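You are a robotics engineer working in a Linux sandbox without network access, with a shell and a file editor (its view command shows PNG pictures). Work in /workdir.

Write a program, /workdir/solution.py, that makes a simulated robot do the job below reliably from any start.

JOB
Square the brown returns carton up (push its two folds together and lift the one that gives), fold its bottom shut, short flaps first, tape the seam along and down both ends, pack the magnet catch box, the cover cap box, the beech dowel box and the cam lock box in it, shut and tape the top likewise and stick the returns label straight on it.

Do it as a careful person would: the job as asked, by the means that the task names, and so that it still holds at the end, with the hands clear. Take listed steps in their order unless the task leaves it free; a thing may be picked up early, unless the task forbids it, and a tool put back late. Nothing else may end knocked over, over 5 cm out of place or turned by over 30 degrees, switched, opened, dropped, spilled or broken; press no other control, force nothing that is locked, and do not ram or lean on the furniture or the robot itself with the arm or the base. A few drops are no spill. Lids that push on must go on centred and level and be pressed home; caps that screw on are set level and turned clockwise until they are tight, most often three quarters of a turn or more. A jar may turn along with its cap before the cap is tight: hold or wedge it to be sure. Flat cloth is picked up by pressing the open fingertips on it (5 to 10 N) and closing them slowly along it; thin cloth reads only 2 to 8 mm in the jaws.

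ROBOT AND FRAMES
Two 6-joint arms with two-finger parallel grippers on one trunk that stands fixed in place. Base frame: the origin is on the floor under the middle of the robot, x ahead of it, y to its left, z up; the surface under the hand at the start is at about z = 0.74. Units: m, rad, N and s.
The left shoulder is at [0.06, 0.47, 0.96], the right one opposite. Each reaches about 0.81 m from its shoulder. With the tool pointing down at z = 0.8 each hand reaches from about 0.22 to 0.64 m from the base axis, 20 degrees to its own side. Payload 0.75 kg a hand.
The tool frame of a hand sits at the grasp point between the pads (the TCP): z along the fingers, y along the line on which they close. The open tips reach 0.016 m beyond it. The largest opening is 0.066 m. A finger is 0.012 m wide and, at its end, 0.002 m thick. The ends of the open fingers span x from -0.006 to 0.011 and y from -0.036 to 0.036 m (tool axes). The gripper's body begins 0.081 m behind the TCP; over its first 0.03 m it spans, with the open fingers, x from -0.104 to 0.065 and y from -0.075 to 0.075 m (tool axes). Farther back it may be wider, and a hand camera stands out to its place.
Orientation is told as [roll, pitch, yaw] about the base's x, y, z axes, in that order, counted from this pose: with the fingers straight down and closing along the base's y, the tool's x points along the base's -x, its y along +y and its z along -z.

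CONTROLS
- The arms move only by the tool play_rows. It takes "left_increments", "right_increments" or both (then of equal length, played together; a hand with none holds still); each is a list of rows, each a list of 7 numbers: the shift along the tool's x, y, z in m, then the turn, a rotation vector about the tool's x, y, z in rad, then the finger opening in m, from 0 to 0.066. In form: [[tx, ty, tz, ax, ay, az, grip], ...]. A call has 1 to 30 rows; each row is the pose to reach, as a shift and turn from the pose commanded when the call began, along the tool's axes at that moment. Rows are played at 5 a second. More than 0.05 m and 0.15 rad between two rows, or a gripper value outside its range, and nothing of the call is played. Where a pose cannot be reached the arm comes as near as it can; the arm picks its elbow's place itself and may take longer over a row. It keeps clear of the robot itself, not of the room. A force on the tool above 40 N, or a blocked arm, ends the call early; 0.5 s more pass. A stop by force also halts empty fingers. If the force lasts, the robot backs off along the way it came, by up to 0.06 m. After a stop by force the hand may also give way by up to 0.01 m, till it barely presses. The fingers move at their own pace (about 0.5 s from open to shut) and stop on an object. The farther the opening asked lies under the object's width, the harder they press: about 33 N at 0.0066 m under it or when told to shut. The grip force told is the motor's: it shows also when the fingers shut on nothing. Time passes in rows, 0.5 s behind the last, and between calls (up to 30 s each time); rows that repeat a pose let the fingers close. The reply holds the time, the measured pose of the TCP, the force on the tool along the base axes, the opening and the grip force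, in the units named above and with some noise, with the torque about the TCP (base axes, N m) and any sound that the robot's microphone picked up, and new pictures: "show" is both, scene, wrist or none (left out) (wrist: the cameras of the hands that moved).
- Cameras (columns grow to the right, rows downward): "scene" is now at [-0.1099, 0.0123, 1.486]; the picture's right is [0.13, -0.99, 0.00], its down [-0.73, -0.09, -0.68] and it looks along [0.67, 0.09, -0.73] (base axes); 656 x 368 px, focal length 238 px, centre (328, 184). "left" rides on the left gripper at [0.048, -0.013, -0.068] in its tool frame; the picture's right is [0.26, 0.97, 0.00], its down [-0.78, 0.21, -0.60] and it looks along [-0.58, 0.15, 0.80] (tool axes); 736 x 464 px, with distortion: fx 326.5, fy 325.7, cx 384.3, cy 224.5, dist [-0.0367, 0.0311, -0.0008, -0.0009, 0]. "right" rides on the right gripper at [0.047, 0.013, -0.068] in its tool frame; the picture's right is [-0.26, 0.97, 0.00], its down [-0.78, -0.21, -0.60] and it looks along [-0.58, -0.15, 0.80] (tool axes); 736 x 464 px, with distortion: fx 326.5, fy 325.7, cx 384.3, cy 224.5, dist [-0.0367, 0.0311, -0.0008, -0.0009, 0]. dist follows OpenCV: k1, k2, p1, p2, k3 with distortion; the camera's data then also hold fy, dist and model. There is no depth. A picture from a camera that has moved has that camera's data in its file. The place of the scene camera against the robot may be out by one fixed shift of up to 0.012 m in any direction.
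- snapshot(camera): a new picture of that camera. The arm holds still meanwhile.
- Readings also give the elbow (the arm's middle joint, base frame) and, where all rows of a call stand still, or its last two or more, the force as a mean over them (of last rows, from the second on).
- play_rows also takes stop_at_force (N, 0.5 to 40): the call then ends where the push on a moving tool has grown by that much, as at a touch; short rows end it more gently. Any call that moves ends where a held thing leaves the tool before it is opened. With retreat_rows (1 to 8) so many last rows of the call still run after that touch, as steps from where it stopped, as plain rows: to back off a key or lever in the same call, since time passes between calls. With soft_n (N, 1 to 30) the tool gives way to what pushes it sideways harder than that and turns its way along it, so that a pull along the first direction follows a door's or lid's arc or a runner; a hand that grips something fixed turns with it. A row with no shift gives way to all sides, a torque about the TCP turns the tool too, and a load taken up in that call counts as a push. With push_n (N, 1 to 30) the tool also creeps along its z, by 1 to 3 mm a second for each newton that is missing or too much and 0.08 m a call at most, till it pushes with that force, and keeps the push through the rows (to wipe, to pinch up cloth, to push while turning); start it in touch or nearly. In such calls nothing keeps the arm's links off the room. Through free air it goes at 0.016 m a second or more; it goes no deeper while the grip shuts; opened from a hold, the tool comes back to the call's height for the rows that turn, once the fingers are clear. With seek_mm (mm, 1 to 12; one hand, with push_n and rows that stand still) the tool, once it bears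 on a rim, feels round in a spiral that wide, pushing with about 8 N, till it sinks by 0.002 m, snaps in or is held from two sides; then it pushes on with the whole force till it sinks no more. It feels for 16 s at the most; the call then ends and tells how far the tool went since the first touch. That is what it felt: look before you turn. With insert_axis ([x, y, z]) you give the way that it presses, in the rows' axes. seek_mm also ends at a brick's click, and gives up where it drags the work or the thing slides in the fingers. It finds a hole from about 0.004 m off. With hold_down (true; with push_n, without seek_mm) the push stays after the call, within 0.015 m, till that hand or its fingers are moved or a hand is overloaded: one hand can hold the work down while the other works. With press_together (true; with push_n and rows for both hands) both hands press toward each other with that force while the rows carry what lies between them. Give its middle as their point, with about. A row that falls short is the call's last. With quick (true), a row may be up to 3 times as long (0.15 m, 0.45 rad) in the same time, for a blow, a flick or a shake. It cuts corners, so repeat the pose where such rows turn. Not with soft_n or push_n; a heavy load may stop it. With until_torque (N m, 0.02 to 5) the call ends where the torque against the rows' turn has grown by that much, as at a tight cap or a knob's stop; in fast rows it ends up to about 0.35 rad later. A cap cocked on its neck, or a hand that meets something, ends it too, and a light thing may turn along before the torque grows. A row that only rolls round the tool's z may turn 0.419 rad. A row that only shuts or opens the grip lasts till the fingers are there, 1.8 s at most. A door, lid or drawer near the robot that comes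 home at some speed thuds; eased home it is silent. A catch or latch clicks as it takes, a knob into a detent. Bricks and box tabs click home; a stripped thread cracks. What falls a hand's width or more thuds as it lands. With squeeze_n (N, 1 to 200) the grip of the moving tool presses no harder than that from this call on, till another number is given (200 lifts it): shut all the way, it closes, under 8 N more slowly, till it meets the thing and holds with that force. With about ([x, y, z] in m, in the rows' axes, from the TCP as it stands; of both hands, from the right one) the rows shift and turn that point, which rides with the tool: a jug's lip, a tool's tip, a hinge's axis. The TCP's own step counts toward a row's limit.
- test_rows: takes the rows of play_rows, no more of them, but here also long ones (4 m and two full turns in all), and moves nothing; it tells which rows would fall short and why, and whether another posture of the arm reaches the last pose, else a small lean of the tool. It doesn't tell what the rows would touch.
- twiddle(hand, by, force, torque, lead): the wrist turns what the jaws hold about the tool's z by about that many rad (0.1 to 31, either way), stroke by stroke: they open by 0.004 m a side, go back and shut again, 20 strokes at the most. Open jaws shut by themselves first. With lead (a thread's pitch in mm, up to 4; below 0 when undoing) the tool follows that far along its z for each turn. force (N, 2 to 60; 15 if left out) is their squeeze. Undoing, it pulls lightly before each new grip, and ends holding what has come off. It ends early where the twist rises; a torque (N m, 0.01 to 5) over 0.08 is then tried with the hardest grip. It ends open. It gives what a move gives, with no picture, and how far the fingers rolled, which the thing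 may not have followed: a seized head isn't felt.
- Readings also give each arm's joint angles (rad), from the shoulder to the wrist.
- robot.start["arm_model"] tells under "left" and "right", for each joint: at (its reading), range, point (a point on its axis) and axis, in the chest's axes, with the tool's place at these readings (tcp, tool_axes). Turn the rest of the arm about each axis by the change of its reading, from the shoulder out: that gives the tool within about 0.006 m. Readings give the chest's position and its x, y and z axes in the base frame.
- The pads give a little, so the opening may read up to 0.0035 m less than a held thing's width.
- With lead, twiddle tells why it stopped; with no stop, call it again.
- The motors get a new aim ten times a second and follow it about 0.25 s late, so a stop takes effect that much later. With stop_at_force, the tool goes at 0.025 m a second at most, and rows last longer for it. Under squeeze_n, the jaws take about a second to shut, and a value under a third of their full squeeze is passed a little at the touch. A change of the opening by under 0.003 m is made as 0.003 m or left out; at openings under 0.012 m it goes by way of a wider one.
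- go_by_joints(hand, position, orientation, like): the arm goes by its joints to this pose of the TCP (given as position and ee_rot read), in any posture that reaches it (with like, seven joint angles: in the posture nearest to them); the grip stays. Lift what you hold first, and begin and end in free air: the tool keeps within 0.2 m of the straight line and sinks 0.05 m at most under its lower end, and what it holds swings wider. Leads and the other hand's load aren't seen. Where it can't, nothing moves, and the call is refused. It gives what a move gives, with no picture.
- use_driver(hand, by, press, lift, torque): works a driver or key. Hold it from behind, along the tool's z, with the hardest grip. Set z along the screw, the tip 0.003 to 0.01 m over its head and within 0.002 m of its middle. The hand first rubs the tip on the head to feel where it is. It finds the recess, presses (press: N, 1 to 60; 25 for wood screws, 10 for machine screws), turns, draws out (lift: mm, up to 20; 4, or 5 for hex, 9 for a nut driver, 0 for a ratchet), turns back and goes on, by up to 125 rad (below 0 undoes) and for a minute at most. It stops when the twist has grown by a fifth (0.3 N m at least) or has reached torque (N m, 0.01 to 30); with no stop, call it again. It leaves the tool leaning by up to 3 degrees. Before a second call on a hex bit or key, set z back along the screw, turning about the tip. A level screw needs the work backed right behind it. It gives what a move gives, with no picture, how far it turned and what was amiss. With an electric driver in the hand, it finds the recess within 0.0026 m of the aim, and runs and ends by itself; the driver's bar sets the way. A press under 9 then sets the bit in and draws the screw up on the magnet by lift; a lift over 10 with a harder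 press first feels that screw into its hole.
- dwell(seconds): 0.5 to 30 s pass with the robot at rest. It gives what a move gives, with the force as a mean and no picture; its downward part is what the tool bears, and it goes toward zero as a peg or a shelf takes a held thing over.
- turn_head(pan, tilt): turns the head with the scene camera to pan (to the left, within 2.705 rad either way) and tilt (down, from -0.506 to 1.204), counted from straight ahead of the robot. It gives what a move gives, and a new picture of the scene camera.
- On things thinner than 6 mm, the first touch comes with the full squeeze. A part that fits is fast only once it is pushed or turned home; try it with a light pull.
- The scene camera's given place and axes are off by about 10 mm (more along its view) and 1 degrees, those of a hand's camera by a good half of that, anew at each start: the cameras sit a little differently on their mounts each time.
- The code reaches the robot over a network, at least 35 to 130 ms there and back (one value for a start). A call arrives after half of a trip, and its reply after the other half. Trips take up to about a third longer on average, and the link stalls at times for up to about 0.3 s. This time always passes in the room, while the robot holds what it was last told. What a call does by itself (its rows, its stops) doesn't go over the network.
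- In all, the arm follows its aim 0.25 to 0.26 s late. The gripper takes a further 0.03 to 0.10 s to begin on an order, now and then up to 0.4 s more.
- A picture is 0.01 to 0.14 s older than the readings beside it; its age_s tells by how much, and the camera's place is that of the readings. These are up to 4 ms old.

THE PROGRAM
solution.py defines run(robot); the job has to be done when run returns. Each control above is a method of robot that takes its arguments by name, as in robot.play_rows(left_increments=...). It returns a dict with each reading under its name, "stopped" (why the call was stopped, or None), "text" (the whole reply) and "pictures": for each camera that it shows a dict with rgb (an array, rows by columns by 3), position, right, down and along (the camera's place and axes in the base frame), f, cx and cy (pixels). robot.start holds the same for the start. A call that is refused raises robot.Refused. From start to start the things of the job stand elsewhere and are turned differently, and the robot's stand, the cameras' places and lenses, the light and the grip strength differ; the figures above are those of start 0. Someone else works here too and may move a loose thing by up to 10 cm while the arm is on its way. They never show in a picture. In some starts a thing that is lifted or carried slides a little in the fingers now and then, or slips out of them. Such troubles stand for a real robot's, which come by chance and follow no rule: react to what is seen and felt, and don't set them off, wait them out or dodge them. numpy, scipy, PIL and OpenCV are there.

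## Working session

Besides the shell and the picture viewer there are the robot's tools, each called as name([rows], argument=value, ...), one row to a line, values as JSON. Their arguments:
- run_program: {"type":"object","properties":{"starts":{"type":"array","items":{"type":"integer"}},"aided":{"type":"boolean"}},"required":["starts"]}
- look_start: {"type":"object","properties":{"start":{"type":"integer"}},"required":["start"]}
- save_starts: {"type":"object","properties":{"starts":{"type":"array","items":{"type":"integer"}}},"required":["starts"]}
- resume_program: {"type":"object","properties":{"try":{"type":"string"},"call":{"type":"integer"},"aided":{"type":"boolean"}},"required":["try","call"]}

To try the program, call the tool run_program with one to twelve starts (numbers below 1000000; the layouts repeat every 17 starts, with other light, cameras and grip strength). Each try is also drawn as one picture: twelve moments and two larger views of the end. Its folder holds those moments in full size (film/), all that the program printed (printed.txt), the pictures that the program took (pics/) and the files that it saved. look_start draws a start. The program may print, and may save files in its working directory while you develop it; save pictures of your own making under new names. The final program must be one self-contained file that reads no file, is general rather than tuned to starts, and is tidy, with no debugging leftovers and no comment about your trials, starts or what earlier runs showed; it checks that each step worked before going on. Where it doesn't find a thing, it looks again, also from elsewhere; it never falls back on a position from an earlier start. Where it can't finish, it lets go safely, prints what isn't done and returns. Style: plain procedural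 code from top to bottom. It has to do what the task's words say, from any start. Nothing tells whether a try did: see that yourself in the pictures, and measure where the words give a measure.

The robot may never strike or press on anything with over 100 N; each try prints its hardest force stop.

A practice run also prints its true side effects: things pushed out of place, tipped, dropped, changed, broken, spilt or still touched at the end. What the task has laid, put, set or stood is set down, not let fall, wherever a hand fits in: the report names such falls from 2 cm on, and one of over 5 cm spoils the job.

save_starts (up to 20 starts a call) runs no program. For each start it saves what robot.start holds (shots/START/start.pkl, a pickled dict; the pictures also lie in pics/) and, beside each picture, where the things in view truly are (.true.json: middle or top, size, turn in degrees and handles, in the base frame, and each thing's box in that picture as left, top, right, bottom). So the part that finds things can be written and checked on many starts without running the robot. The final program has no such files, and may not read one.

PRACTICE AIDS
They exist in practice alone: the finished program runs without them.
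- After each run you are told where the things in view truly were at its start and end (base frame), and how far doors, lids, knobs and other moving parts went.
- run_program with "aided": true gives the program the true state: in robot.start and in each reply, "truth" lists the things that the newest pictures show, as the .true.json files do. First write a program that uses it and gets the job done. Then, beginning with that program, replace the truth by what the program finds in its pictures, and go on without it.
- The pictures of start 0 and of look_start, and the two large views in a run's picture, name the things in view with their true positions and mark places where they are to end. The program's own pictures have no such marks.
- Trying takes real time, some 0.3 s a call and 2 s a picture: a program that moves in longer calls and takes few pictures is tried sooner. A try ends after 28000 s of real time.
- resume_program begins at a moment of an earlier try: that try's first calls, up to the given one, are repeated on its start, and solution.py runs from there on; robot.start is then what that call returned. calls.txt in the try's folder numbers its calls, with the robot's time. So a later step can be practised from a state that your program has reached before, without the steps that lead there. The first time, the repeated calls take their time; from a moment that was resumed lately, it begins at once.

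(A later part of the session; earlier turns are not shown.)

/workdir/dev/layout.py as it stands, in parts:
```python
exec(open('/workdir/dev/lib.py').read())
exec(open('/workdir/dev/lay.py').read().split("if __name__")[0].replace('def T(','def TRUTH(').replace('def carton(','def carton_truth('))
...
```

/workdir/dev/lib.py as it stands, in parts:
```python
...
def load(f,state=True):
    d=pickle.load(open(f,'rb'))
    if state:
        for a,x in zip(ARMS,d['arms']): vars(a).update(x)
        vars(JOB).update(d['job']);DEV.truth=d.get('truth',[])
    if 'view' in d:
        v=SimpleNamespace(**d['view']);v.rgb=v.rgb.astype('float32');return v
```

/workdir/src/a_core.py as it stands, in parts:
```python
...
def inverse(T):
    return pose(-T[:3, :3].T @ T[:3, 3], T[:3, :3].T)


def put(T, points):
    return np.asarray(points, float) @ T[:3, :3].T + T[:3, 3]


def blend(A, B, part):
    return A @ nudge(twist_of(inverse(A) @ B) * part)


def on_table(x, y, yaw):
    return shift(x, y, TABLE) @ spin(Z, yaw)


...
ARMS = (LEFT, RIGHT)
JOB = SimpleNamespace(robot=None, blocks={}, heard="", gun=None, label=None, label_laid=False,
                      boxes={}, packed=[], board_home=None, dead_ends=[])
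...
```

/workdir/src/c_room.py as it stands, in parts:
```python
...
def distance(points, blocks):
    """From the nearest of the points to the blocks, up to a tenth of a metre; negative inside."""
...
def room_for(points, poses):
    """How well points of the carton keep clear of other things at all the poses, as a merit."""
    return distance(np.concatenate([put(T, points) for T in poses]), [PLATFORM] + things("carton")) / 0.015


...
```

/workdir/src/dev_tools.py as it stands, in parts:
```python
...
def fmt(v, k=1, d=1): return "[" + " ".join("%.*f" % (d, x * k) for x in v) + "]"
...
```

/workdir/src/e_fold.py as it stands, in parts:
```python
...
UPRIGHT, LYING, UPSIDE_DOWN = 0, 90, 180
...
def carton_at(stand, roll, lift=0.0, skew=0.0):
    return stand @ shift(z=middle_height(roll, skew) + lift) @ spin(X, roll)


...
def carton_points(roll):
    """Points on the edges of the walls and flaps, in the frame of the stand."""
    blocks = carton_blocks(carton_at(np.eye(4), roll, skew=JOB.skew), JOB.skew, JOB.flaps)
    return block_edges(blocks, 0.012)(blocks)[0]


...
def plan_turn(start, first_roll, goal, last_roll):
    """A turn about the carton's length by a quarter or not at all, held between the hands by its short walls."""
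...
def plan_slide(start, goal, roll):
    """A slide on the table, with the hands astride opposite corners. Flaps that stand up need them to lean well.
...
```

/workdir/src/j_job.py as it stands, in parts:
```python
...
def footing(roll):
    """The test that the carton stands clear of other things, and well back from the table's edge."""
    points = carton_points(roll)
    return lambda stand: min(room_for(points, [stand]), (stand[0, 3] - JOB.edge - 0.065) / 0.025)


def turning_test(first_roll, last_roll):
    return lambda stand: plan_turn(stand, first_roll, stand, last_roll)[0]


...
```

```bash
cd /workdir && cat dev/lib.py | head -30; cat > dev/q1.py <<'E'
exec(open('/workdir/dev/lib.py').read())
ck=pickle.load(open('runs/083_start110/ck_turn_upside_down.pkl','rb'))
for a,d in zip(ARMS,ck['arms']): vars(a).update(d)
vars(JOB).update(ck['job'])
pts=put(JOB.stand,carton_points(90))
print({k:round(distance(pts,b),3) for k,b in JOB.blocks.items() if k!='carton'})
print('footing',footing(90)(JOB.stand),'turn',turning_test(90,180)(JOB.stand))
goal=on_table(0.385,-0.08,100)
for g in (goal,blend(JOB.stand,goal,0.5)):
    way=[carton_at(blend(JOB.stand,g,p),90,0.015) for p in np.linspace(0,1,9)]
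    print([round(room_for(put(inverse(carton_at(np.eye(4), UPRIGHT)), carton_points(UPRIGHT)),[w]),2) for w in way], plan_slide(JOB.stand,g,90)[0], plan_turn(JOB.stand,90,g,180)[0])
print(fmt(inverse(JOB.blocks['feeder'][0][0])[:3,3],1,3))
E
python3 dev/q1.py 2>&1 | tail -5
```

```text
"""exec this to get the program's functions offline"""
import glob,pickle,sys
exec(''.join(open(f).read() for f in sorted(glob.glob('/workdir/src/?_*.py')))+open('/workdir/src/dev_tools.py').read())
DEV.log=sys.stdout
def load(f,state=True):
    d=pickle.load(open(f,'rb'))
    if state:
        for a,x in zip(ARMS,d['arms']): vars(a).update(x)
        vars(JOB).update(d['job']);DEV.truth=d.get('truth',[])
    if 'view' in d:
        v=SimpleNamespace(**d['view']);v.rgb=v.rgb.astype('float32');return v
{'card': 0.1, 'board': 0.1, 'magnet catch box': 0.1, 'cover cap box': 0.1, 'beech dowel box': 0.1, 'cam lock box': 0.1, 'feeder': np.float64(0.089), 'gun': 0.1}
footing 5.916506404397801 turn -0.06370706174134683
[np.float64(5.92), np.float64(6.17), np.float64(5.75), np.float64(5.32), np.float64(4.89), np.float64(4.46), np.float64(4.03), np.float64(3.6), np.float64(3.17)] -0.3073255297342577 -0.06370706174134683
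[np.float64(5.92), np.float64(6.25), np.float64(6.17), np.float64(5.96), np.float64(5.75), np.float64(5.53), np.float64(5.32), np.float64(5.1), np.float64(4.89)] -0.3073255297342577 -0.06370706174134683
[0.557 -0.413 0.782]
```

```bash
cd /workdir && awk '/^== /{on=($2=="fold_shut2")} on' runs/083_start117/log.txt | cut -c1-135 | sed 's/ q\[.*//; s/ r\[[^]]*\]//; s/ z\[[^]]*\]//' | grep -v "^  v" | head -48; cat src/f_flaps.py | sed -n 1,113p
```

```text
== fold_shut2 call 507 t=1004 real 1380
   ready shut the carton -inf
   PLACE shut the carton 0.21 (0.380 -0.030 142)
   PLACE slide the carton 0.11 (0.375 -0.026 110)
   places slide the carton 0.11
    route 2 0.0 [ 0.1   -0.009]
    508 l p[0.466 0.106 0.819] e[0.1 -1.0 1.6] f[-15 8 0] w66.0
    route 3 -0.009 [ 0.1   -0.007]
    509 r p[0.252 -0.088 0.853] e[-21.6 -16.8 35.3] f[-3 -7 2] w65.7
    510 r p[0.274 -0.072 0.818] e[0.1 -0.5 0.5] f[-2 -6 4] w65.7
    carton r0 (0.377 0.011 84.0) skew -2.1 flaps [-42 -37 -1 -1] share 0.87 ERR [6.1 -0.6] -0.6 skew -1.8
   TROUBLE the carton has been moved
    512 l p[0.467 0.106 0.817] e[0.4 0.5 -1.1] f[13 -6 -1] w66.0
    512 r p[0.275 -0.071 0.819] e[0.9 1.1 1.0] f[0 2 0] w65.7
    513 r p[0.253 -0.088 0.897] e[0.1 -1.4 -1.5] f[0 -2 -6] w65.7
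    route 2 -0.001 [-0.01  0.1 ]
    514 l p[0.271 0.419 1.060] e[0.6 -1.3 -0.3] f[4 -1 5] w66.0
    route 2 0.0 [0.007 0.1  ]
    516 r p[0.271 -0.420 1.063] e[1.1 0.5 2.5] f[4 2 1] w65.7
    carton r0 (0.376 0.012 83.9) skew -2.4 flaps [-45 -36 -3 -0] share 0.89 ERR [5.4 -0.0] -0.7 skew -1.8
   ready shut the carton -inf
   PLACE shut the carton 0.21 (0.380 -0.030 142)
   PLACE slide the carton 0.50 (0.333 -0.089 99)
   places slide the carton 0.5
    route 2 -0.005 [ 0.1  -0.01]
    519 l p[0.463 0.110 0.818] e[-0.2 0.1 0.6] f[-15 8 1] w66.0
    route 2 -0.014 [ 0.1   -0.007]
    520 r p[0.299 -0.059 0.925] e[8.7 24.5 104.7] f[1 4 -0] w65.7
    !! stopped in row 20 (right hand): the force on the tool passed its limit at 42 N (the readings are from after the stop); the comma
   TROUBLE stopped in row 20 (right hand): the force on the tool passed its limit at 42 N (the readings are from after the stop); the c
    521 l p[0.464 0.110 0.817] e[0.3 1.1 -1.4] f[7 -4 -3] w66.0
    521 r p[0.298 -0.060 0.924] e[-0.2 -0.8 -1.0] f[1 1 0] w65.7
    522 l p[0.484 0.126 0.903] e[0.4 1.1 4.4] f[-15 7 -1] w66.0
    523 r p[0.276 -0.083 0.994] e[0.1 -1.4 -5.0] f[2 0 -5] w65.7
    524 l p[0.268 0.423 1.061] e[-1.7 3.2 1.3] f[6 -0 5] w66.0
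    526 r p[0.270 -0.421 1.060] e[0.1 -1.0 -0.2] f[2 -0 -4] w65.7
    carton r0 (0.376 0.011 83.9) skew -2.4 flaps [-40 -36 -3 -0] share 0.90 ERR [5.6 -0.2] -0.7 skew -1.8
   ready shut the carton -inf
   PLACE shut the carton 0.21 (0.380 -0.030 142)
   PLACE slide the carton 0.49 (0.318 -0.049 99)
   places slide the carton 0.49
    route 2 -0.001 [ 0.1   -0.008]
    529 l p[0.466 0.110 0.821] e[2.2 0.3 3.3] f[-4 1 1] w66.0
    route 2 -0.014 [ 0.1   -0.007]
    530 r p[0.293 -0.079 0.846] e[3.6 6.5 27.5] f[-9 -20 32] w65.0
    ARRIVE 28.5
   TROUBLE something holds the right arm back
    531 l p[0.465 0.110 0.817] e[0.0 0.7 -1.9] f[11 -5 -3] w66.0


# ---------------------------------------------------------------- the flaps

LONG, SHORT = slice(0, 2), slice(2, 4)
SPREAD = -35


def rim(stand=None, roll=None):
    """The frame amid the hinges of the long flaps that are uppermost."""
    stand, roll = (JOB.stand, JOB.roll) if stand is None else (stand, roll)
    return stand @ shift(z=middle_height(roll) + LONG_WALL / 2)


def long_hinge(top, side):
    """The frame of a long flap's hinge, with x outward and z up."""
    return top @ spin(Z, 90 * side) @ shift(x=(WIDTH + CARD) / 2)


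def short_hinge(top, side):
    return top @ spin(Z, 90 - 90 * side) @ shift((LENGTH + CARD) / 2, 0, (SHORT_WALL - LONG_WALL) / 2)


def on_flap(hinge, angle, radius, skew, lean, roll, gap=0.0):
    """The fingertips on the outer face of a flap that is folded in by an angle."""
    return hinge @ fingers(put(spin(Y, -angle), (CARD + gap, 0, radius)), 180 + skew, lean, roll)


def plan_pair(options_for):
    """The best plans for both hands, the right one clear of the left."""
    found, blocks = [], obstacles("carton")
    for arm in ARMS:
        found.append(best_plan(arm, options_for(arm), blocks))
        blocks = blocks + [each for T in (found[0][1] or [])[4:-4:3] for each in hand_blocks(T)]
    return together(found)


def there_and_back(first, way, lift):
    """A plan that leads to a way and along it, comes back by four poses, and rises from there."""
    return [first, *way, *way[-2:-6:-1], raised(way[-5], lift)]


def plan_spreading(top):
    def option(arm, lean, skew):
        way = [on_flap(long_hinge(top, -arm.side), angle, 0.05, skew, lean, 0, -0.012) for angle in range(18, -79, -12)]
        return there_and_back(raised(way[0], 0.05), way, 0.05)
    return plan_pair(lambda arm: [option(arm, *each) for each in ((30, 90), (30, 110), (40, 90), (30, 70))])


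def plan_short_folds(top):
    def option(arm, roll):
        hinge = short_hinge(top, arm.side)
        way = [on_flap(hinge, angle, 0.045, 0, np.interp(angle, (90, 135, 180), (20, 10, -5)), roll)
               for angle in np.linspace(0, 165, 9)]
        return there_and_back(on_flap(hinge, 0, 0.05, 0, 20, roll, 0.022), way, 0.085)
    return plan_pair(lambda arm: [option(arm, roll) for roll in (90, -90)])


def plan_long_folds(top, first):
    """Plans to fold in the long flaps, which stand at the first angle."""
    def option(arm, *stance):
        hinge = long_hinge(top, -arm.side)
        way = [on_flap(hinge, angle, np.interp(angle, (-30, 0), (0.055, 0.04)), *stance)
               for angle in (*np.linspace(first, 30, 4), 45, 60, 75, 88, 97)]
        return there_and_back(on_flap(hinge, first, 0.06, *stance, 0.032), way, 0.04)
    return plan_pair(lambda arm: [option(arm, skew, lean, roll) for lean in (40, 50) for skew in (30, 0, -30, 45, -45)
                                  for roll in (180, 90, -90)])


def bend_flaps(planned, force, what, which, angle, turns=((0, 1),)):
    """Takes the hands through their plans, letting the creases set halfway, and looks for the flaps near an angle.

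    The hands go step by step, since the carton slides away from one that gets ahead. Gives how far the fingertips got.
    """
    plans = take_places(planned, (0.0, 0.0), what)
    check_carton_stayed()
    both(plans, slice(1, 2), speed=0.04)
    for hands in turns:
        for k in range(2, len(plans[0]) - 5):
            glide(*((ARMS[n], [plans[n][k]], force * unit((plans[n][k] - plans[n][k - 1])[:3, 3])) for n in hands), speed=0.04)
    tips = [put(arm.pose, TIP * Z) for arm in ARMS]
    peek("bent")  #D
    take(JOB.robot.dwell(seconds=5))
    both(plans, slice(-5, None), speed=0.06)
    upper_flaps()[which] = angle
    note_carton(JOB.stand, JOB.roll)
    park(LEFT, RIGHT)
    see_carton(12)
    return tips


def spread_long_flaps():
    """Bends the long flaps outward, so that the hand fits in between them."""
    bend_flaps(plan_spreading(rim()), 0, "spread the flaps", LONG, SPREAD)


def fold_short_flaps():
    """Folds the short flaps well past level, so that they spring back to level."""
    bend_flaps(plan_short_folds(rim()), 0, "fold the short flaps", SHORT, 90)


def fold_long_flaps():
    """A long flap that is down already is held down first, which keeps the short flaps out of the other one's way."""
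    flap_of = (1, 0) if JOB.roll == UPSIDE_DOWN else (0, 1)
    before = upper_flaps()[list(flap_of)]
    turns = [(0, 1)] if before.max() < 20 else np.argsort(-before)[:, None]
    tips = bend_flaps(plan_long_folds(rim(), min(before.min(), 0)), 6, "fold the long flaps", LONG, 52, turns)
    for arm, tip, flap in zip(ARMS, tips, flap_of):
        outward, _, up = put(inverse(long_hinge(rim(), -arm.side)), tip)
        log("   reached %.0f" % math.degrees(math.atan2(-outward, up)))  #D
        if math.degrees(math.atan2(-outward, up)) < 55:
            upper_flaps()[flap] = -5
            note_carton(JOB.stand, JOB.roll)
```

```bash
cd /workdir && for d in runs/08[23]_start*; do awk -v D=${d#runs/} '/^== /{s=$2} (s=="open_top"||s=="fold_shut2"||s=="tape_shut2"||s=="stick_label"||s=="pack_boxes") && /ready|PLACE|places slide/ {x=$0; gsub(/ the carton/,"",x); gsub(/  */," ",x); o=o "|" x} s=="fold_shut2" && /route . -0.0(0[5-9]|1)/{o=o " r" $3} END{if(o) print D substr(o,1,250)}' $d/log.txt; done | sed 's/_start/ /; s/ready //g; s/PLACE/P/g; s/places //g'
```

```text
082 102| pack -inf| P pack 0.40 (0.365 -0.010 133)| P slide 0.44 (0.350 -0.076 109)| slide 0.44| pack -inf| P pack 0.40 (0.365 -0.010 133)| P slide 0.43 (0.350 -0.075 109)| slide 0.43| pack -inf| P pack 0.
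082 104| pack -inf| P pack 0.31 (0.365 -0.010 133)| P slide 0.37 (0.373 -0.066 103)| slide 0.37| slide 0.59| pack 0.34| shut -0.15| P shut 0.50 (0.380 -0.050 135)| slide 0.69| shut 0.52| tape 0.
082 106| pack -inf| P pack 0.41 (0.350 -0.010 133)| slide 0.43| pack 0.37| shut -1.03| P shut 0.50 (0.380 -0.050 135)| slide 1.0| shut 0.55| shut -0.36| P shut 0.50 (0.380 -0.050 135)| slide 0.5
082 108| pack -inf| P pack 0.50 (0.365 -0.010 133)| slide 0.82| pack 0.57| shut -1.12| P shut 0.50 (0.380 -0.050 135)| slide 1.0| shut 0.51| shut -0.25| P shut 0.50 (0.380 -0.050 135)| slide 1.0
082 109| pack -inf| P pack 0.50 (0.365 -0.010 133)| slide 0.38| pack 0.57| shut -1.09| P shut 0.50 (0.380 -0.050 135)| slide 1.0| shut 0.58| tape 0.58| tape 0.48| tape 0.47| tape 0.44
082 110| pack -inf| P pack 0.18 (0.350 -0.030 133)| P slide 0.45 (0.351 -0.094 109)| slide 0.45| slide 0.25| pack 0.17| pack -inf| P pack 0.17 (0.350 -0.030 133)| slide 0.35| pack 0.18| pack -0.
082 111| pack -inf| P pack 0.30 (0.350 -0.030 133)| P slide 0.50 (0.372 -0.105 106)| slide 0.5| slide 0.73| pack 0.18| pack 0.27| shut -0.67| P shut 0.50 (0.380 -0.050 135)| slide 0.93| shut 0.5
082 114| pack -inf| P pack 0.50 (0.365 -0.010 133)| P slide 0.44 (0.339 -0.076 110)| slide 0.44| pack -inf| P pack 0.50 (0.365 -0.010 133)| P slide 0.44 (0.339 -0.076 110)| slide 0.44| pack -inf| P pack 0.
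082 117| pack -inf| P pack 0.44 (0.365 -0.010 133)| slide 0.37| pack 0.44| shut -0.73| P shut 0.50 (0.380 -0.050 135)| slide 1.0| shut 0.59| tape 0.60| tape 0.59| tape 0.59| tape 0.59
082 118| pack -inf| P pack 0.50 (0.365 -0.010 133)| slide 0.55| pack 0.41| shut -1.18| P shut 0.50 (0.380 -0.050 135)| slide 1.0| shut 0.61| shut -inf| P shut 0.50 (0.380 -0.050 135)| slide 1.0|
083 102| pack -inf| P pack 0.41 (0.365 -0.010 133)| slide 0.52| pack 0.41| shut -0.98| P shut 0.35 (0.380 -0.050 135)| slide 1.0| shut 0.35| tape 0.35| tape 0.35| tape 0.35| tape 0.35| re
083 103| pack -inf| P pack 0.50 (0.365 -0.010 133)| slide 0.56| pack 0.57| shut -0.94| P shut 0.36 (0.380 -0.050 135)| slide 1.0 r-0.005| shut 0.37| tape 0.37| label 0.86
083 105| pack -inf| P pack 0.41 (0.365 -0.010 133)| slide 0.29| pack 0.41| shut -1.03| P shut 0.35 (0.380 -0.050 135)| slide 0.86| shut 0.35| tape 0.35| tape 0.35
083 109| pack -inf| P pack 0.50 (0.365 -0.010 133)| slide 0.2| pack 0.56| shut -0.91| P shut 0.18 aside 0.18| P shut 0.18 (0.380 -0.050 135)| slide 0.92 r-0.005| shut 0.18| tape 0.18| tape 0.18| 
083 113| pack -inf| P pack 0.50 (0.365 -0.010 133)| slide 0.23| pack 0.52| shut -1.07| P shut 0.26 (0.380 -0.050 135)| slide 1.0| shut 0.26| tape 0.26| tape 0.26| label 0.98
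083 116| pack -inf| P pack 0.40 (0.335 -0.030 133)| slide 0.54| pack 0.45| shut -0.64| P shut 0.00 aside 0.00| P shut 0.00 (0.365 -0.050 135)| slide 1.0| shut 0.00| P shut 0.00 aside 0.00| P shut 0.0
083 117| pack 0.44| shut -inf| P shut 0.21 (0.380 -0.030 142)| P slide 0.11 (0.375 -0.026 110)| slide 0.11 r-0.009| shut -inf| P shut 0.21 (0.380 -0.030 142)| P slide 0.50 (0.333 -0.089 99)| slide 0.5 r-0.005 
```

```bash
cd /workdir && sed -n 1,135p src/h_pack.py; awk '/^== /{on=($2=="put_board_back")} on' runs/083_start103/log.txt | cut -c1-135 | sed 's/ q\[.*//; s/ r\[[^]]*\]//; s/ z\[[^]]*\]//' | grep -v "^  v" | head -24
```

```text
# ---------------------------------------------------------------- packing

# A box's frame lies under its middle, with x along its length. On its top is a white sticker with a coloured count.
BOX, STICKER, BOARD = vec(0.072, 0.048, 0.036), vec(0.0284, 0.0151), vec(0.2, 0.19, 0.009)
BOX_LOW, BOX_HIGH = BOX * (-0.5, -0.5, 0), BOX * (0.5, 0.5, 1)
BOX_GRIP = fingers((0, 0, BOX[2] - 0.012), 0, 18)
BOX_INKS = {"magnet catch box": (0.8, -0.33, -0.47), "cover cap box": (-0.7, 0.0, 0.7),
            "beech dowel box": (-0.5, 0.8, -0.3), "cam lock box": (0.6, 0.2, -0.8)}
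FLOOR = 0.007

# The boxes lie two by two about the carton's middle, where the short flaps can swing down past them.
SLOTS = [(-1, -1), (1, -1), (-1, 1), (1, 1)]


def spot_board(view):
    """The pose of the board under the boxes, or None."""
    blue = hue(view) < 0.2
    parts = [(~blue, within(BOARD / 2 - 0.003)), (blue, within(BOARD / 2 + 0.004, 0.016)), (~blue, within(BOARD / 2 - 0.02, 0.017))]
    (score, board), = spot(view, parts, (0.45, 0.22), 0.3, TABLE + BOARD[2], 0.004, range(-90, 90, 3))
    log("    board %.2f" % score, fmt(board[:2, 3], 1, 3), round(yaw_of(board)), (true("returns board") or {}).get("centre"), (true("returns board") or {}).get("yaw"))  #D
    return board if score > 0.8 else None


def board_blocks(board):
    return [block(board, (-0.1, -0.1, -BOARD[2]), (0.1, 0.1, 0))]


def note_board(board):
    JOB.board, JOB.blocks["board"] = board, board_blocks(board)


def find_board():
    for _ in range(3):
        view = look()
        board = spot_board(view)
        if board is not None:
            note_board(board)
            return view
        park(LEFT, RIGHT)
    raise Trouble("the board with the boxes is not to be seen")


def sight_board(view):
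    """Fits the board's outline, and notes its pose where that fits well."""
    fits = [fit_rigid(view, hue(view), JOB.board @ spin(Z, turn), rectangle(-BOARD[:2] / 2, BOARD[:2] / 2),
                      (0.02, 0.02, 0.002, 0.003, 0.003, 0.1), 0.02, 0.15) for turn in (0, 90)]
    board, share = max(fits, key=lambda each: each[1])
    log("    board fit %.2f" % share, fmt(board[:3, 3], 1, 3), round(yaw_of(board)))  #D
    if share > 0.6:
        note_board(on_table(*board[:2, 3], yaw_of(board)) @ shift(z=BOARD[2]))


def plan_board_drag(move_by):
    """The left hand's fingertips on the board, in the lane between the boxes."""
    boxes = [each for name in BOX_INKS for each in JOB.blocks.get(name, [])]
    stances = [fingers((0, 0, 0), heading, 3) for heading in range(-90, 270, 90)]
    stances = [T for T in stances if distance(put(JOB.board @ T, finger_points(0.05)), boxes) > 0.002]
    return best_plan(LEFT, [dragging_way(JOB.board, pose(move_by) @ JOB.board, T) for T in stances], obstacles(*BOX_INKS))


def drag_board(goal):
    """Draws the board to a place, again where the fingers have slipped on it."""
    for _ in range(4):
        move_by = (goal - JOB.board)[:3, 3]
        score, plan, posture = plan_board_drag(move_by)
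        log("   board drag", fmt(move_by, 1000, 0), round(score, 2))  #D
        if score <= 0:
            raise Trouble("the left arm finds no way to move the board")
        LEFT.grip, before = 0.05, JOB.board
        swing(LEFT, raised(plan[0], 0.02), posture)
        find_board()
        if apart(JOB.board, before) < 0.012:
            drag([LEFT], [plan], 15)
            find_board()
        if len(JOB.packed) < len(BOX_INKS):
            survey_boxes([name for name in BOX_INKS if name not in JOB.packed], JOB.board[:3, 3])
            park(LEFT)
        if apart(JOB.board, goal) < 0.016:
            return
    raise Trouble("the board does not move as it should")


def imagine_board(moved):
    """Notes the board and the boxes on it as they would stand after a move."""
    note_board(moved @ JOB.board)
    for name in set(JOB.boxes) & set(JOB.blocks):
        note_box(name, moved @ JOB.boxes[name])


def note_box(name, box):
    JOB.boxes[name], JOB.blocks[name] = box, [block(box, BOX_LOW, BOX_HIGH)]


def sight_box(view, box, sizes=(0.01, 0.01, 0.005, 0.004, 0.004, 0.2), reach=0.007, least=0.6):
    """Fits the sticker of a box. Gives the box's pose, or None."""
    top, share = fit_rigid(view, -hue(view), box @ shift(z=BOX[2]), rectangle(-STICKER, STICKER), sizes, reach, 0.1)
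    log("    box", fmt(twist_of(inverse(box) @ top @ shift(z=-BOX[2])), 1000), "%.2f" % share)  #D
    return top @ shift(z=-BOX[2]) if share > least else None


def ink_of(view, box):
    """The colour of the count on a box's sticker, against that of the name, which is black and takes more ink."""
    reach = STICKER * (0.8, 0.78)
    pixels = project(view, put(box, corners((*-reach, BOX[2]), (*reach, BOX[2]), 40)[::40])).reshape(40, 40, 2)
    colours = np.stack([np.nan_to_num(sample(view.rgb[..., k], pixels)) for k in range(3)], axis=-1)
    taken = np.percentile(colours, 80, axis=(0, 1)) - colours
    lines = [(half * (half.max(axis=-1, keepdims=True) > 15)).sum(axis=(0, 1)) + 1 for half in (taken[:, :19], taken[:, 21:])]
    count, name = sorted(lines, key=sum)
    log("     lines", count.round(), name.round())  #D
    return unit(name / name.sum() - count / count.sum() + 1e-9)


def boxes_in(view, centre, height):
    """The boxes that show with their tops at about a height."""
    tone = hue(view)
    parts = [((tone > 0.12) & (tone < 0.62), within(STICKER)), (tone > 0.7, within(STICKER + 0.001, 0.006))]
    boxes = [sight_box(view, top @ shift(z=-BOX[2]), (0.01, 0.01, 0.008, 0.03, 0.03, 0.2), 0.004, 0.8)
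             for score, top in spot(view, parts, centre, 0.22, height, 0.002, range(-90, 90, 6), 6) if score > 0.6]
    return [box for box in boxes if box is not None]


def apart(A, B):
    return np.linalg.norm((A - B)[:2, 3])


def in_carton(box):
    return "carton" in JOB.blocks and np.all(np.abs(put(inverse(JOB.stand), box[:3, 3])[:2]) < (LENGTH / 2, WIDTH / 2))


def survey_boxes(wanted, place):
    """Finds the boxes that are not yet packed, at least the wanted ones, and tells them apart by print and last place."""
    names, seen = [name for name in BOX_INKS if name not in JOB.packed], []
    for attempt in range(7):
== put_board_back call 864 t=1554 real 2218
    board 0.96 [0.390 0.372] 81 [0.38, 0.377, 0.744] -98.0
   board drag [12 -44 0] 1.0
    866 l p[0.392 0.372 0.800] e[1.7 0.4 1.1] f[-5 2 3] w50.0
    board 0.92 [0.386 0.372] 81 [0.38, 0.377, 0.744] -98.0
    868 l p[0.390 0.372 0.754] e[0.1 0.3 0.0] f[1 -0 4] w50.0
    869 l p[0.389 0.372 0.754] e[-0.9 0.1 1.2] f[0 -0 6] w50.0
    870 l p[0.389 0.372 0.753] e[-0.9 0.1 2.0] f[-1 2 13] w50.0
    871 l p[0.390 0.372 0.754] e[-0.4 0.2 0.7] f[4 -3 8] w49.6
    872 l p[0.390 0.370 0.753] e[-11.8 41.6 -0.3] f[4 -3 5] w50.0
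    !! stopped in row 3 (left hand): the force on the tool passed its limit at 44 N (the readings are from after the stop); the command
   TROUBLE stopped in row 3 (left hand): the force on the tool passed its limit at 44 N (the readings are from after the stop); the com
    873 l p[0.390 0.370 0.753] e[0.4 -0.1 0.0] f[4 -3 4] w50.0
    873 r p[0.269 -0.422 1.058] e[-0.4 -0.1 -0.1] f[-3 0 -2] w40.0
    874 l p[0.387 0.371 0.842] e[-1.2 1.0 -1.2] f[-1 1 -5] w50.0
    875 r p[0.257 -0.426 1.143] e[0.7 -0.1 -2.8] f[-3 -0 -6] w40.0
    876 l p[0.268 0.421 1.057] e[-1.7 0.6 -2.7] f[4 -2 2] w50.0
    878 r p[0.271 -0.420 1.058] e[0.7 -0.3 -2.1] f[4 -0 6] w40.0
    carton r0 (0.385 -0.051 135.5) skew -2.0 flaps [90 87 89 90] share 0.92 ERR [6.9 -7.1] -0.5 skew -2.1
    board 0.96 [0.390 0.372] 81 [0.38, 0.377, 0.744] -98.0
   board drag [12 -44 0] 1.0
    882 l p[0.391 0.372 0.800] e[0.8 0.4 0.7] f[-5 2 2] w50.0
    board 0.92 [0.386 0.372] 81 [0.38, 0.377, 0.744] -98.0
    884 l p[0.390 0.372 0.755] e[-0.3 -0.1 0.5] f[1 -0 3] w50.0
```

```bash
cd /workdir && wc -l src/*.py && cat src/j_job.py
```

```text
   408 src/a_core.py
   267 src/b_see.py
   216 src/c_room.py
   178 src/d_find.py
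   124 src/dev_tools.py
   383 src/e_fold.py
   113 src/f_flaps.py
   362 src/g_tape.py
   313 src/h_pack.py
   175 src/i_label.py
   270 src/j_job.py
  2809 total


# ---------------------------------------------------------------- places for the work

TURNING, SEALING, PACKING = on_table(0.385, -0.06, 100), on_table(0.38, -0.05, 135), on_table(0.365, -0.01, 133)


def footing(roll):
    """The test that the carton stands clear of other things, and well back from the table's edge."""
    points = carton_points(roll)
    return lambda stand: min(room_for(points, [stand]), (stand[0, 3] - JOB.edge - 0.065) / 0.025)


def turning_test(first_roll, last_roll):
    return lambda stand: plan_turn(stand, first_roll, stand, last_roll)[0]


def sliding_test(roll, other=None):
    """The test that the carton can be slid to another stand, or else swivelled a little."""
    return lambda stand: plan_slide(stand, either(other, stand @ spin(Z, 12)), roll)[0]


def taping_tests(roll):
    return [footing(roll)] + [lambda stand, plan=plan: plan(rim(stand, roll))[0] for plan in (plan_end_hold, plan_side_hold, plan_taping)]


def sealing_tests(roll):
    return taping_tests(roll) + [lambda stand: plan_short_folds(rim(stand, roll))[0],
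                                 lambda stand: plan_long_folds(rim(stand, roll), -30 * (roll == UPRIGHT))[0]]


def labelling_tests():
    return [footing(UPRIGHT), lambda stand: max(plan_laying(roll, stand)[0] for roll in (90, -90))]


def packing_tests():
    return ([footing(UPRIGHT), lambda stand: plan_spreading(rim(stand, UPRIGHT))[0]]
            + [lambda stand, slot=slot: plan_packing(stand, slot)[0] for slot in SLOTS[len(JOB.packed):]]
            + [lambda stand, name=name: plan_picking(name, stand)[0] for name in BOX_INKS if name not in JOB.packed]
            + [lambda stand, side=side: plan_closing_up(stand, side)[0] for side in (1, -1)])


def way_aside():
    """The best move for the board: away from the carton's place and onto free table."""
    def worth(move_by):
        moved = put(pose(move_by) @ JOB.board, corners((-0.1, -0.1, -BOARD[2]), (0.1, 0.1, -BOARD[2]), 20)[::20])
        new = moved[np.abs(put(inverse(JOB.board), moved)[:, :2]).max(axis=1) > 0.115]
        return min(np.mean(sample(hue(view), project(view, new)) < 0.2), 0.85) + min(plan_board_drag(move_by)[0], 0.2)

    view = find_board()
    return pose(max((0.07 * spin(Z, heading)[:3, 0] for heading in (70, 90, 50, 110)), key=worth))


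def place_for(preferred, tests, what):
    """The best place for the carton. The board is drawn aside for a while if that makes a poor place a good deal better."""
    score, place = best_place(preferred, tests)
    if score < 0.28 and JOB.board_home is None:
        aside = way_aside()
        imagine_board(aside)
        better = best_place(preferred, tests)[0]
        imagine_board(inverse(aside))
        log("   PLACE", what, "%.2f" % score, "aside %.2f" % better)  #D
        if better > max(score, 0) + 0.1:
            JOB.board_home = JOB.board
            drag_board(aside @ JOB.board)
            score, place = best_place(preferred, tests)
    log("   PLACE", what, "%.2f" % score, "" if place is None else "(%.3f %.3f %.0f)" % (*place[:2, 3], yaw_of(place)))  #D
    if place is None:
        raise Trouble(f"there is no room to {what}")
    return place


def make_ready(preferred, tests, what, enough=0.15):
    """Slides the carton, in one or two goes, to where it passes the tests, unless it does so where it stands."""
    for _ in range(3):
        score = min(test(JOB.stand) for test in tests)
        log("   ready", what, "%.2f" % score)  #D
        if score > enough:
            return
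        goal = place_for(preferred, tests, what)
        if score > 0 and min(test(goal) for test in tests) < score + 0.1:
            return
        if plan_slide(JOB.stand, goal, JOB.roll)[0] < 0.1:
            legs = [lambda stand: plan_slide(JOB.stand, stand, JOB.roll)[0], sliding_test(JOB.roll, goal)]
            slide_carton(place_for(blend(JOB.stand, goal, 0.5), [footing(JOB.roll)] + legs, "slide the carton"))
        slide_carton(goal)


# ---------------------------------------------------------------- the job

def look_round():
    """Finds all the things, so as to keep clear of them."""
    find_board()
    survey_boxes(list(BOX_INKS), JOB.board[:3, 3])
    park(LEFT)
    find_label()
    find_gun()
    JOB.gun_home = JOB.gun
    park(RIGHT)


def make_room():
    """Makes sure, while the table is still clear, that there will be a place to pack the carton."""
    JOB.skew, JOB.flaps = 0.0, np.zeros((2, 4))
    place_for(PACKING, packing_tests(), "pack the carton")


def put_board_back():
    if JOB.board_home is not None:
        find_board()
        if apart(JOB.board, JOB.board_home) > 0.016:
            drag_board(JOB.board_home)


def lying_flat():
    """The flat carton's pose, with room for the fingers at its folds; None if it does not lie flat."""
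    flat = see_flat()
    for enough in (0.15, 0.02, 0.02):
        if flat is None or plan_breaking(flat)[0] > enough:
            break
        tests = [lambda goal: room_for(FLAT_POINTS, [goal]) + 0.5, lambda goal: plan_breaking(goal)[0],
                 lambda goal: plan_dragging(flat, goal)[0]]
        drag_flat(flat, place_for(flat, tests, "get at the carton's folds"))
        flat = see_flat()
    return flat


def square_up():
    flat = lying_flat()
    if flat is not None:
        JOB.skew, JOB.flaps = 0.0, np.zeros((2, 4))
        JOB.blocks.pop("carton", None)
        tests = [footing(LYING), lambda stand: plan_opening(flat, stand @ spin(Z, -90))[0], turning_test(LYING, UPSIDE_DOWN)]
        goal = place_for(blend(flat @ spin(Z, 90), TURNING, 0.7), tests, "open the carton") @ spin(Z, -90)
        note_carton(flat @ spin(Z, 90), LYING)
        del JOB.blocks["carton"]
        open_past_square(break_open(flat), goal, SQUARING)
        park(LEFT, RIGHT)
    see_carton(others=[(LYING, skew) for skew in (-20, -40, -60)])
    if abs(JOB.skew) > 8:
        raise Trouble("the carton does not stay square")


def turn_over(roll, *later_tests):
    """Gives the carton a quarter turn, to a place that suits what comes later."""
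    first = JOB.roll
    if first != roll % 360:
        make_ready(TURNING, [footing(first), turning_test(first, roll)], "turn the carton")
        tests = [footing(roll), lambda goal: plan_turn(JOB.stand, first, goal, roll)[0], *later_tests]
        turn_carton(place_for(TURNING, tests, "turn the carton"), roll)


def turn_upside_down():
    turn_over(UPSIDE_DOWN, sliding_test(UPSIDE_DOWN))


def fold_shut():
    """The long flaps do not go down unless the short ones have stayed level."""
    tests, points = sealing_tests(JOB.roll), carton_points(JOB.roll)
    if JOB.packed and JOB.board_home is not None:
        tests.append(lambda stand: distance(put(stand, points), board_blocks(JOB.board_home)) / 0.015 + 0.5)
    for _ in range(3):
        make_ready(SEALING, tests, "shut the carton")
        if upper_flaps()[LONG].max() < 20:
            fold_short_flaps()
        fold_long_flaps()
        if upper_flaps()[LONG].min() > 30:
            return
    raise Trouble("the long flaps do not fold down")


def tape_shut():
    make_ready(SEALING, taping_tests(JOB.roll)[1:], "tape the carton", 0.02)
    tape_seam()


def turn_on_side():
    turn_over(270, turning_test(270, 360), sliding_test(UPRIGHT))


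def turn_upright():
    turn_over(360, sliding_test(UPRIGHT))


def open_top():
    make_ready(PACKING, packing_tests(), "pack the carton")
    spread_long_flaps()
    if upper_flaps()[LONG].max() > -15:
        raise Trouble("the long flaps do not stay spread")


def pack_boxes():
    survey_boxes([name for name in BOX_INKS if name not in JOB.packed], JOB.board[:3, 3])
    for name in BOX_INKS:
        if name not in JOB.packed:
            slot = SLOTS[len(JOB.packed)]
            if min(plan_picking(name, JOB.stand)[0], plan_packing(JOB.stand, slot)[0]) <= 0:
                make_ready(PACKING, packing_tests(), "pack the carton")
            pack_box(name, slot)


def stick_label():
    if not JOB.label_laid:
        if not RIGHT.holds:
            make_ready(SEALING, labelling_tests(), "label the carton", 0.02)
            find_label()
            take_label()
        lay_label()


STEPS = [(calibrate, "finding the carton"), (look_round, "finding the other things"),
         (make_room, "making room"), (square_up, "squaring the carton up"),
         (turn_upside_down, "turning it upside down"), (fold_shut, "folding the bottom shut"),
         (tape_shut, "taping the bottom"), (tidy_gun, "laying the tape gun down"),
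         (turn_on_side, "turning it on its side"), (turn_upright, "turning it upright"),
         (open_top, "opening the top"), (pack_boxes, "packing the boxes"), (close_up_boxes, "pushing the boxes together"),
         (fold_shut, "folding the top shut"), (tape_shut, "taping the top"), (tidy_gun, "putting the tape gun back"),
         (stick_label, "sticking the label on"),
         (press_label, "pressing the label down"), (put_board_back, "putting the board back")]


def back_off():
    """Draws the hands back from whatever they touch, puts a box or the gun back, and parks the arms."""
    for arm in ARMS:
        relax(arm)
        if arm.holds != "label" and arm.width < 0.01:
            empty_hand(arm)
    with suppress(Trouble):
        glide(*((arm, [arm.goal] * 2) for arm in ARMS))
    for arm in ARMS:
        with suppress(Trouble):
            move(arm, raised(arm.goal @ shift(z=-0.02), 0.01), raised(arm.goal @ shift(z=-0.04), 0.05), speed=0.05)
    for arm, put_back in ((LEFT, put_box_back), (RIGHT, put_gun_back)):
        try:
            if arm.holds not in (None, "label"):
                put_back()
            park(arm)
        except Trouble:
            go_by_joints(arm, best_posture(arm, [parked(arm)])[1])


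def persist(step):
    """Tries a step up to four times, each time from parked arms and with a new look at the carton."""
    JOB.dead_ends = []
    for tries_left in (3, 2, 1, 0):
        try:
            if tries_left < 3 and "carton" in JOB.blocks:
                see_carton(12)
            return step()
        except Trouble as why:
            log("   TROUBLE", why)  #D
            back_off()
            if not tries_left:
                raise


def run(robot):
    steps = list(STEPS)
    try:
        begin(robot)
        while steps:
            persist(steps[0][0])
            steps.pop(0)
    except Trouble as why:
        print(f"Stopped, as {why}. Not done: {', '.join(what for _, what in steps)}.")
        with suppress(Trouble):
            if RIGHT.holds == "label":
                put_label_back()
            park(LEFT, RIGHT)
            put_board_back()
```

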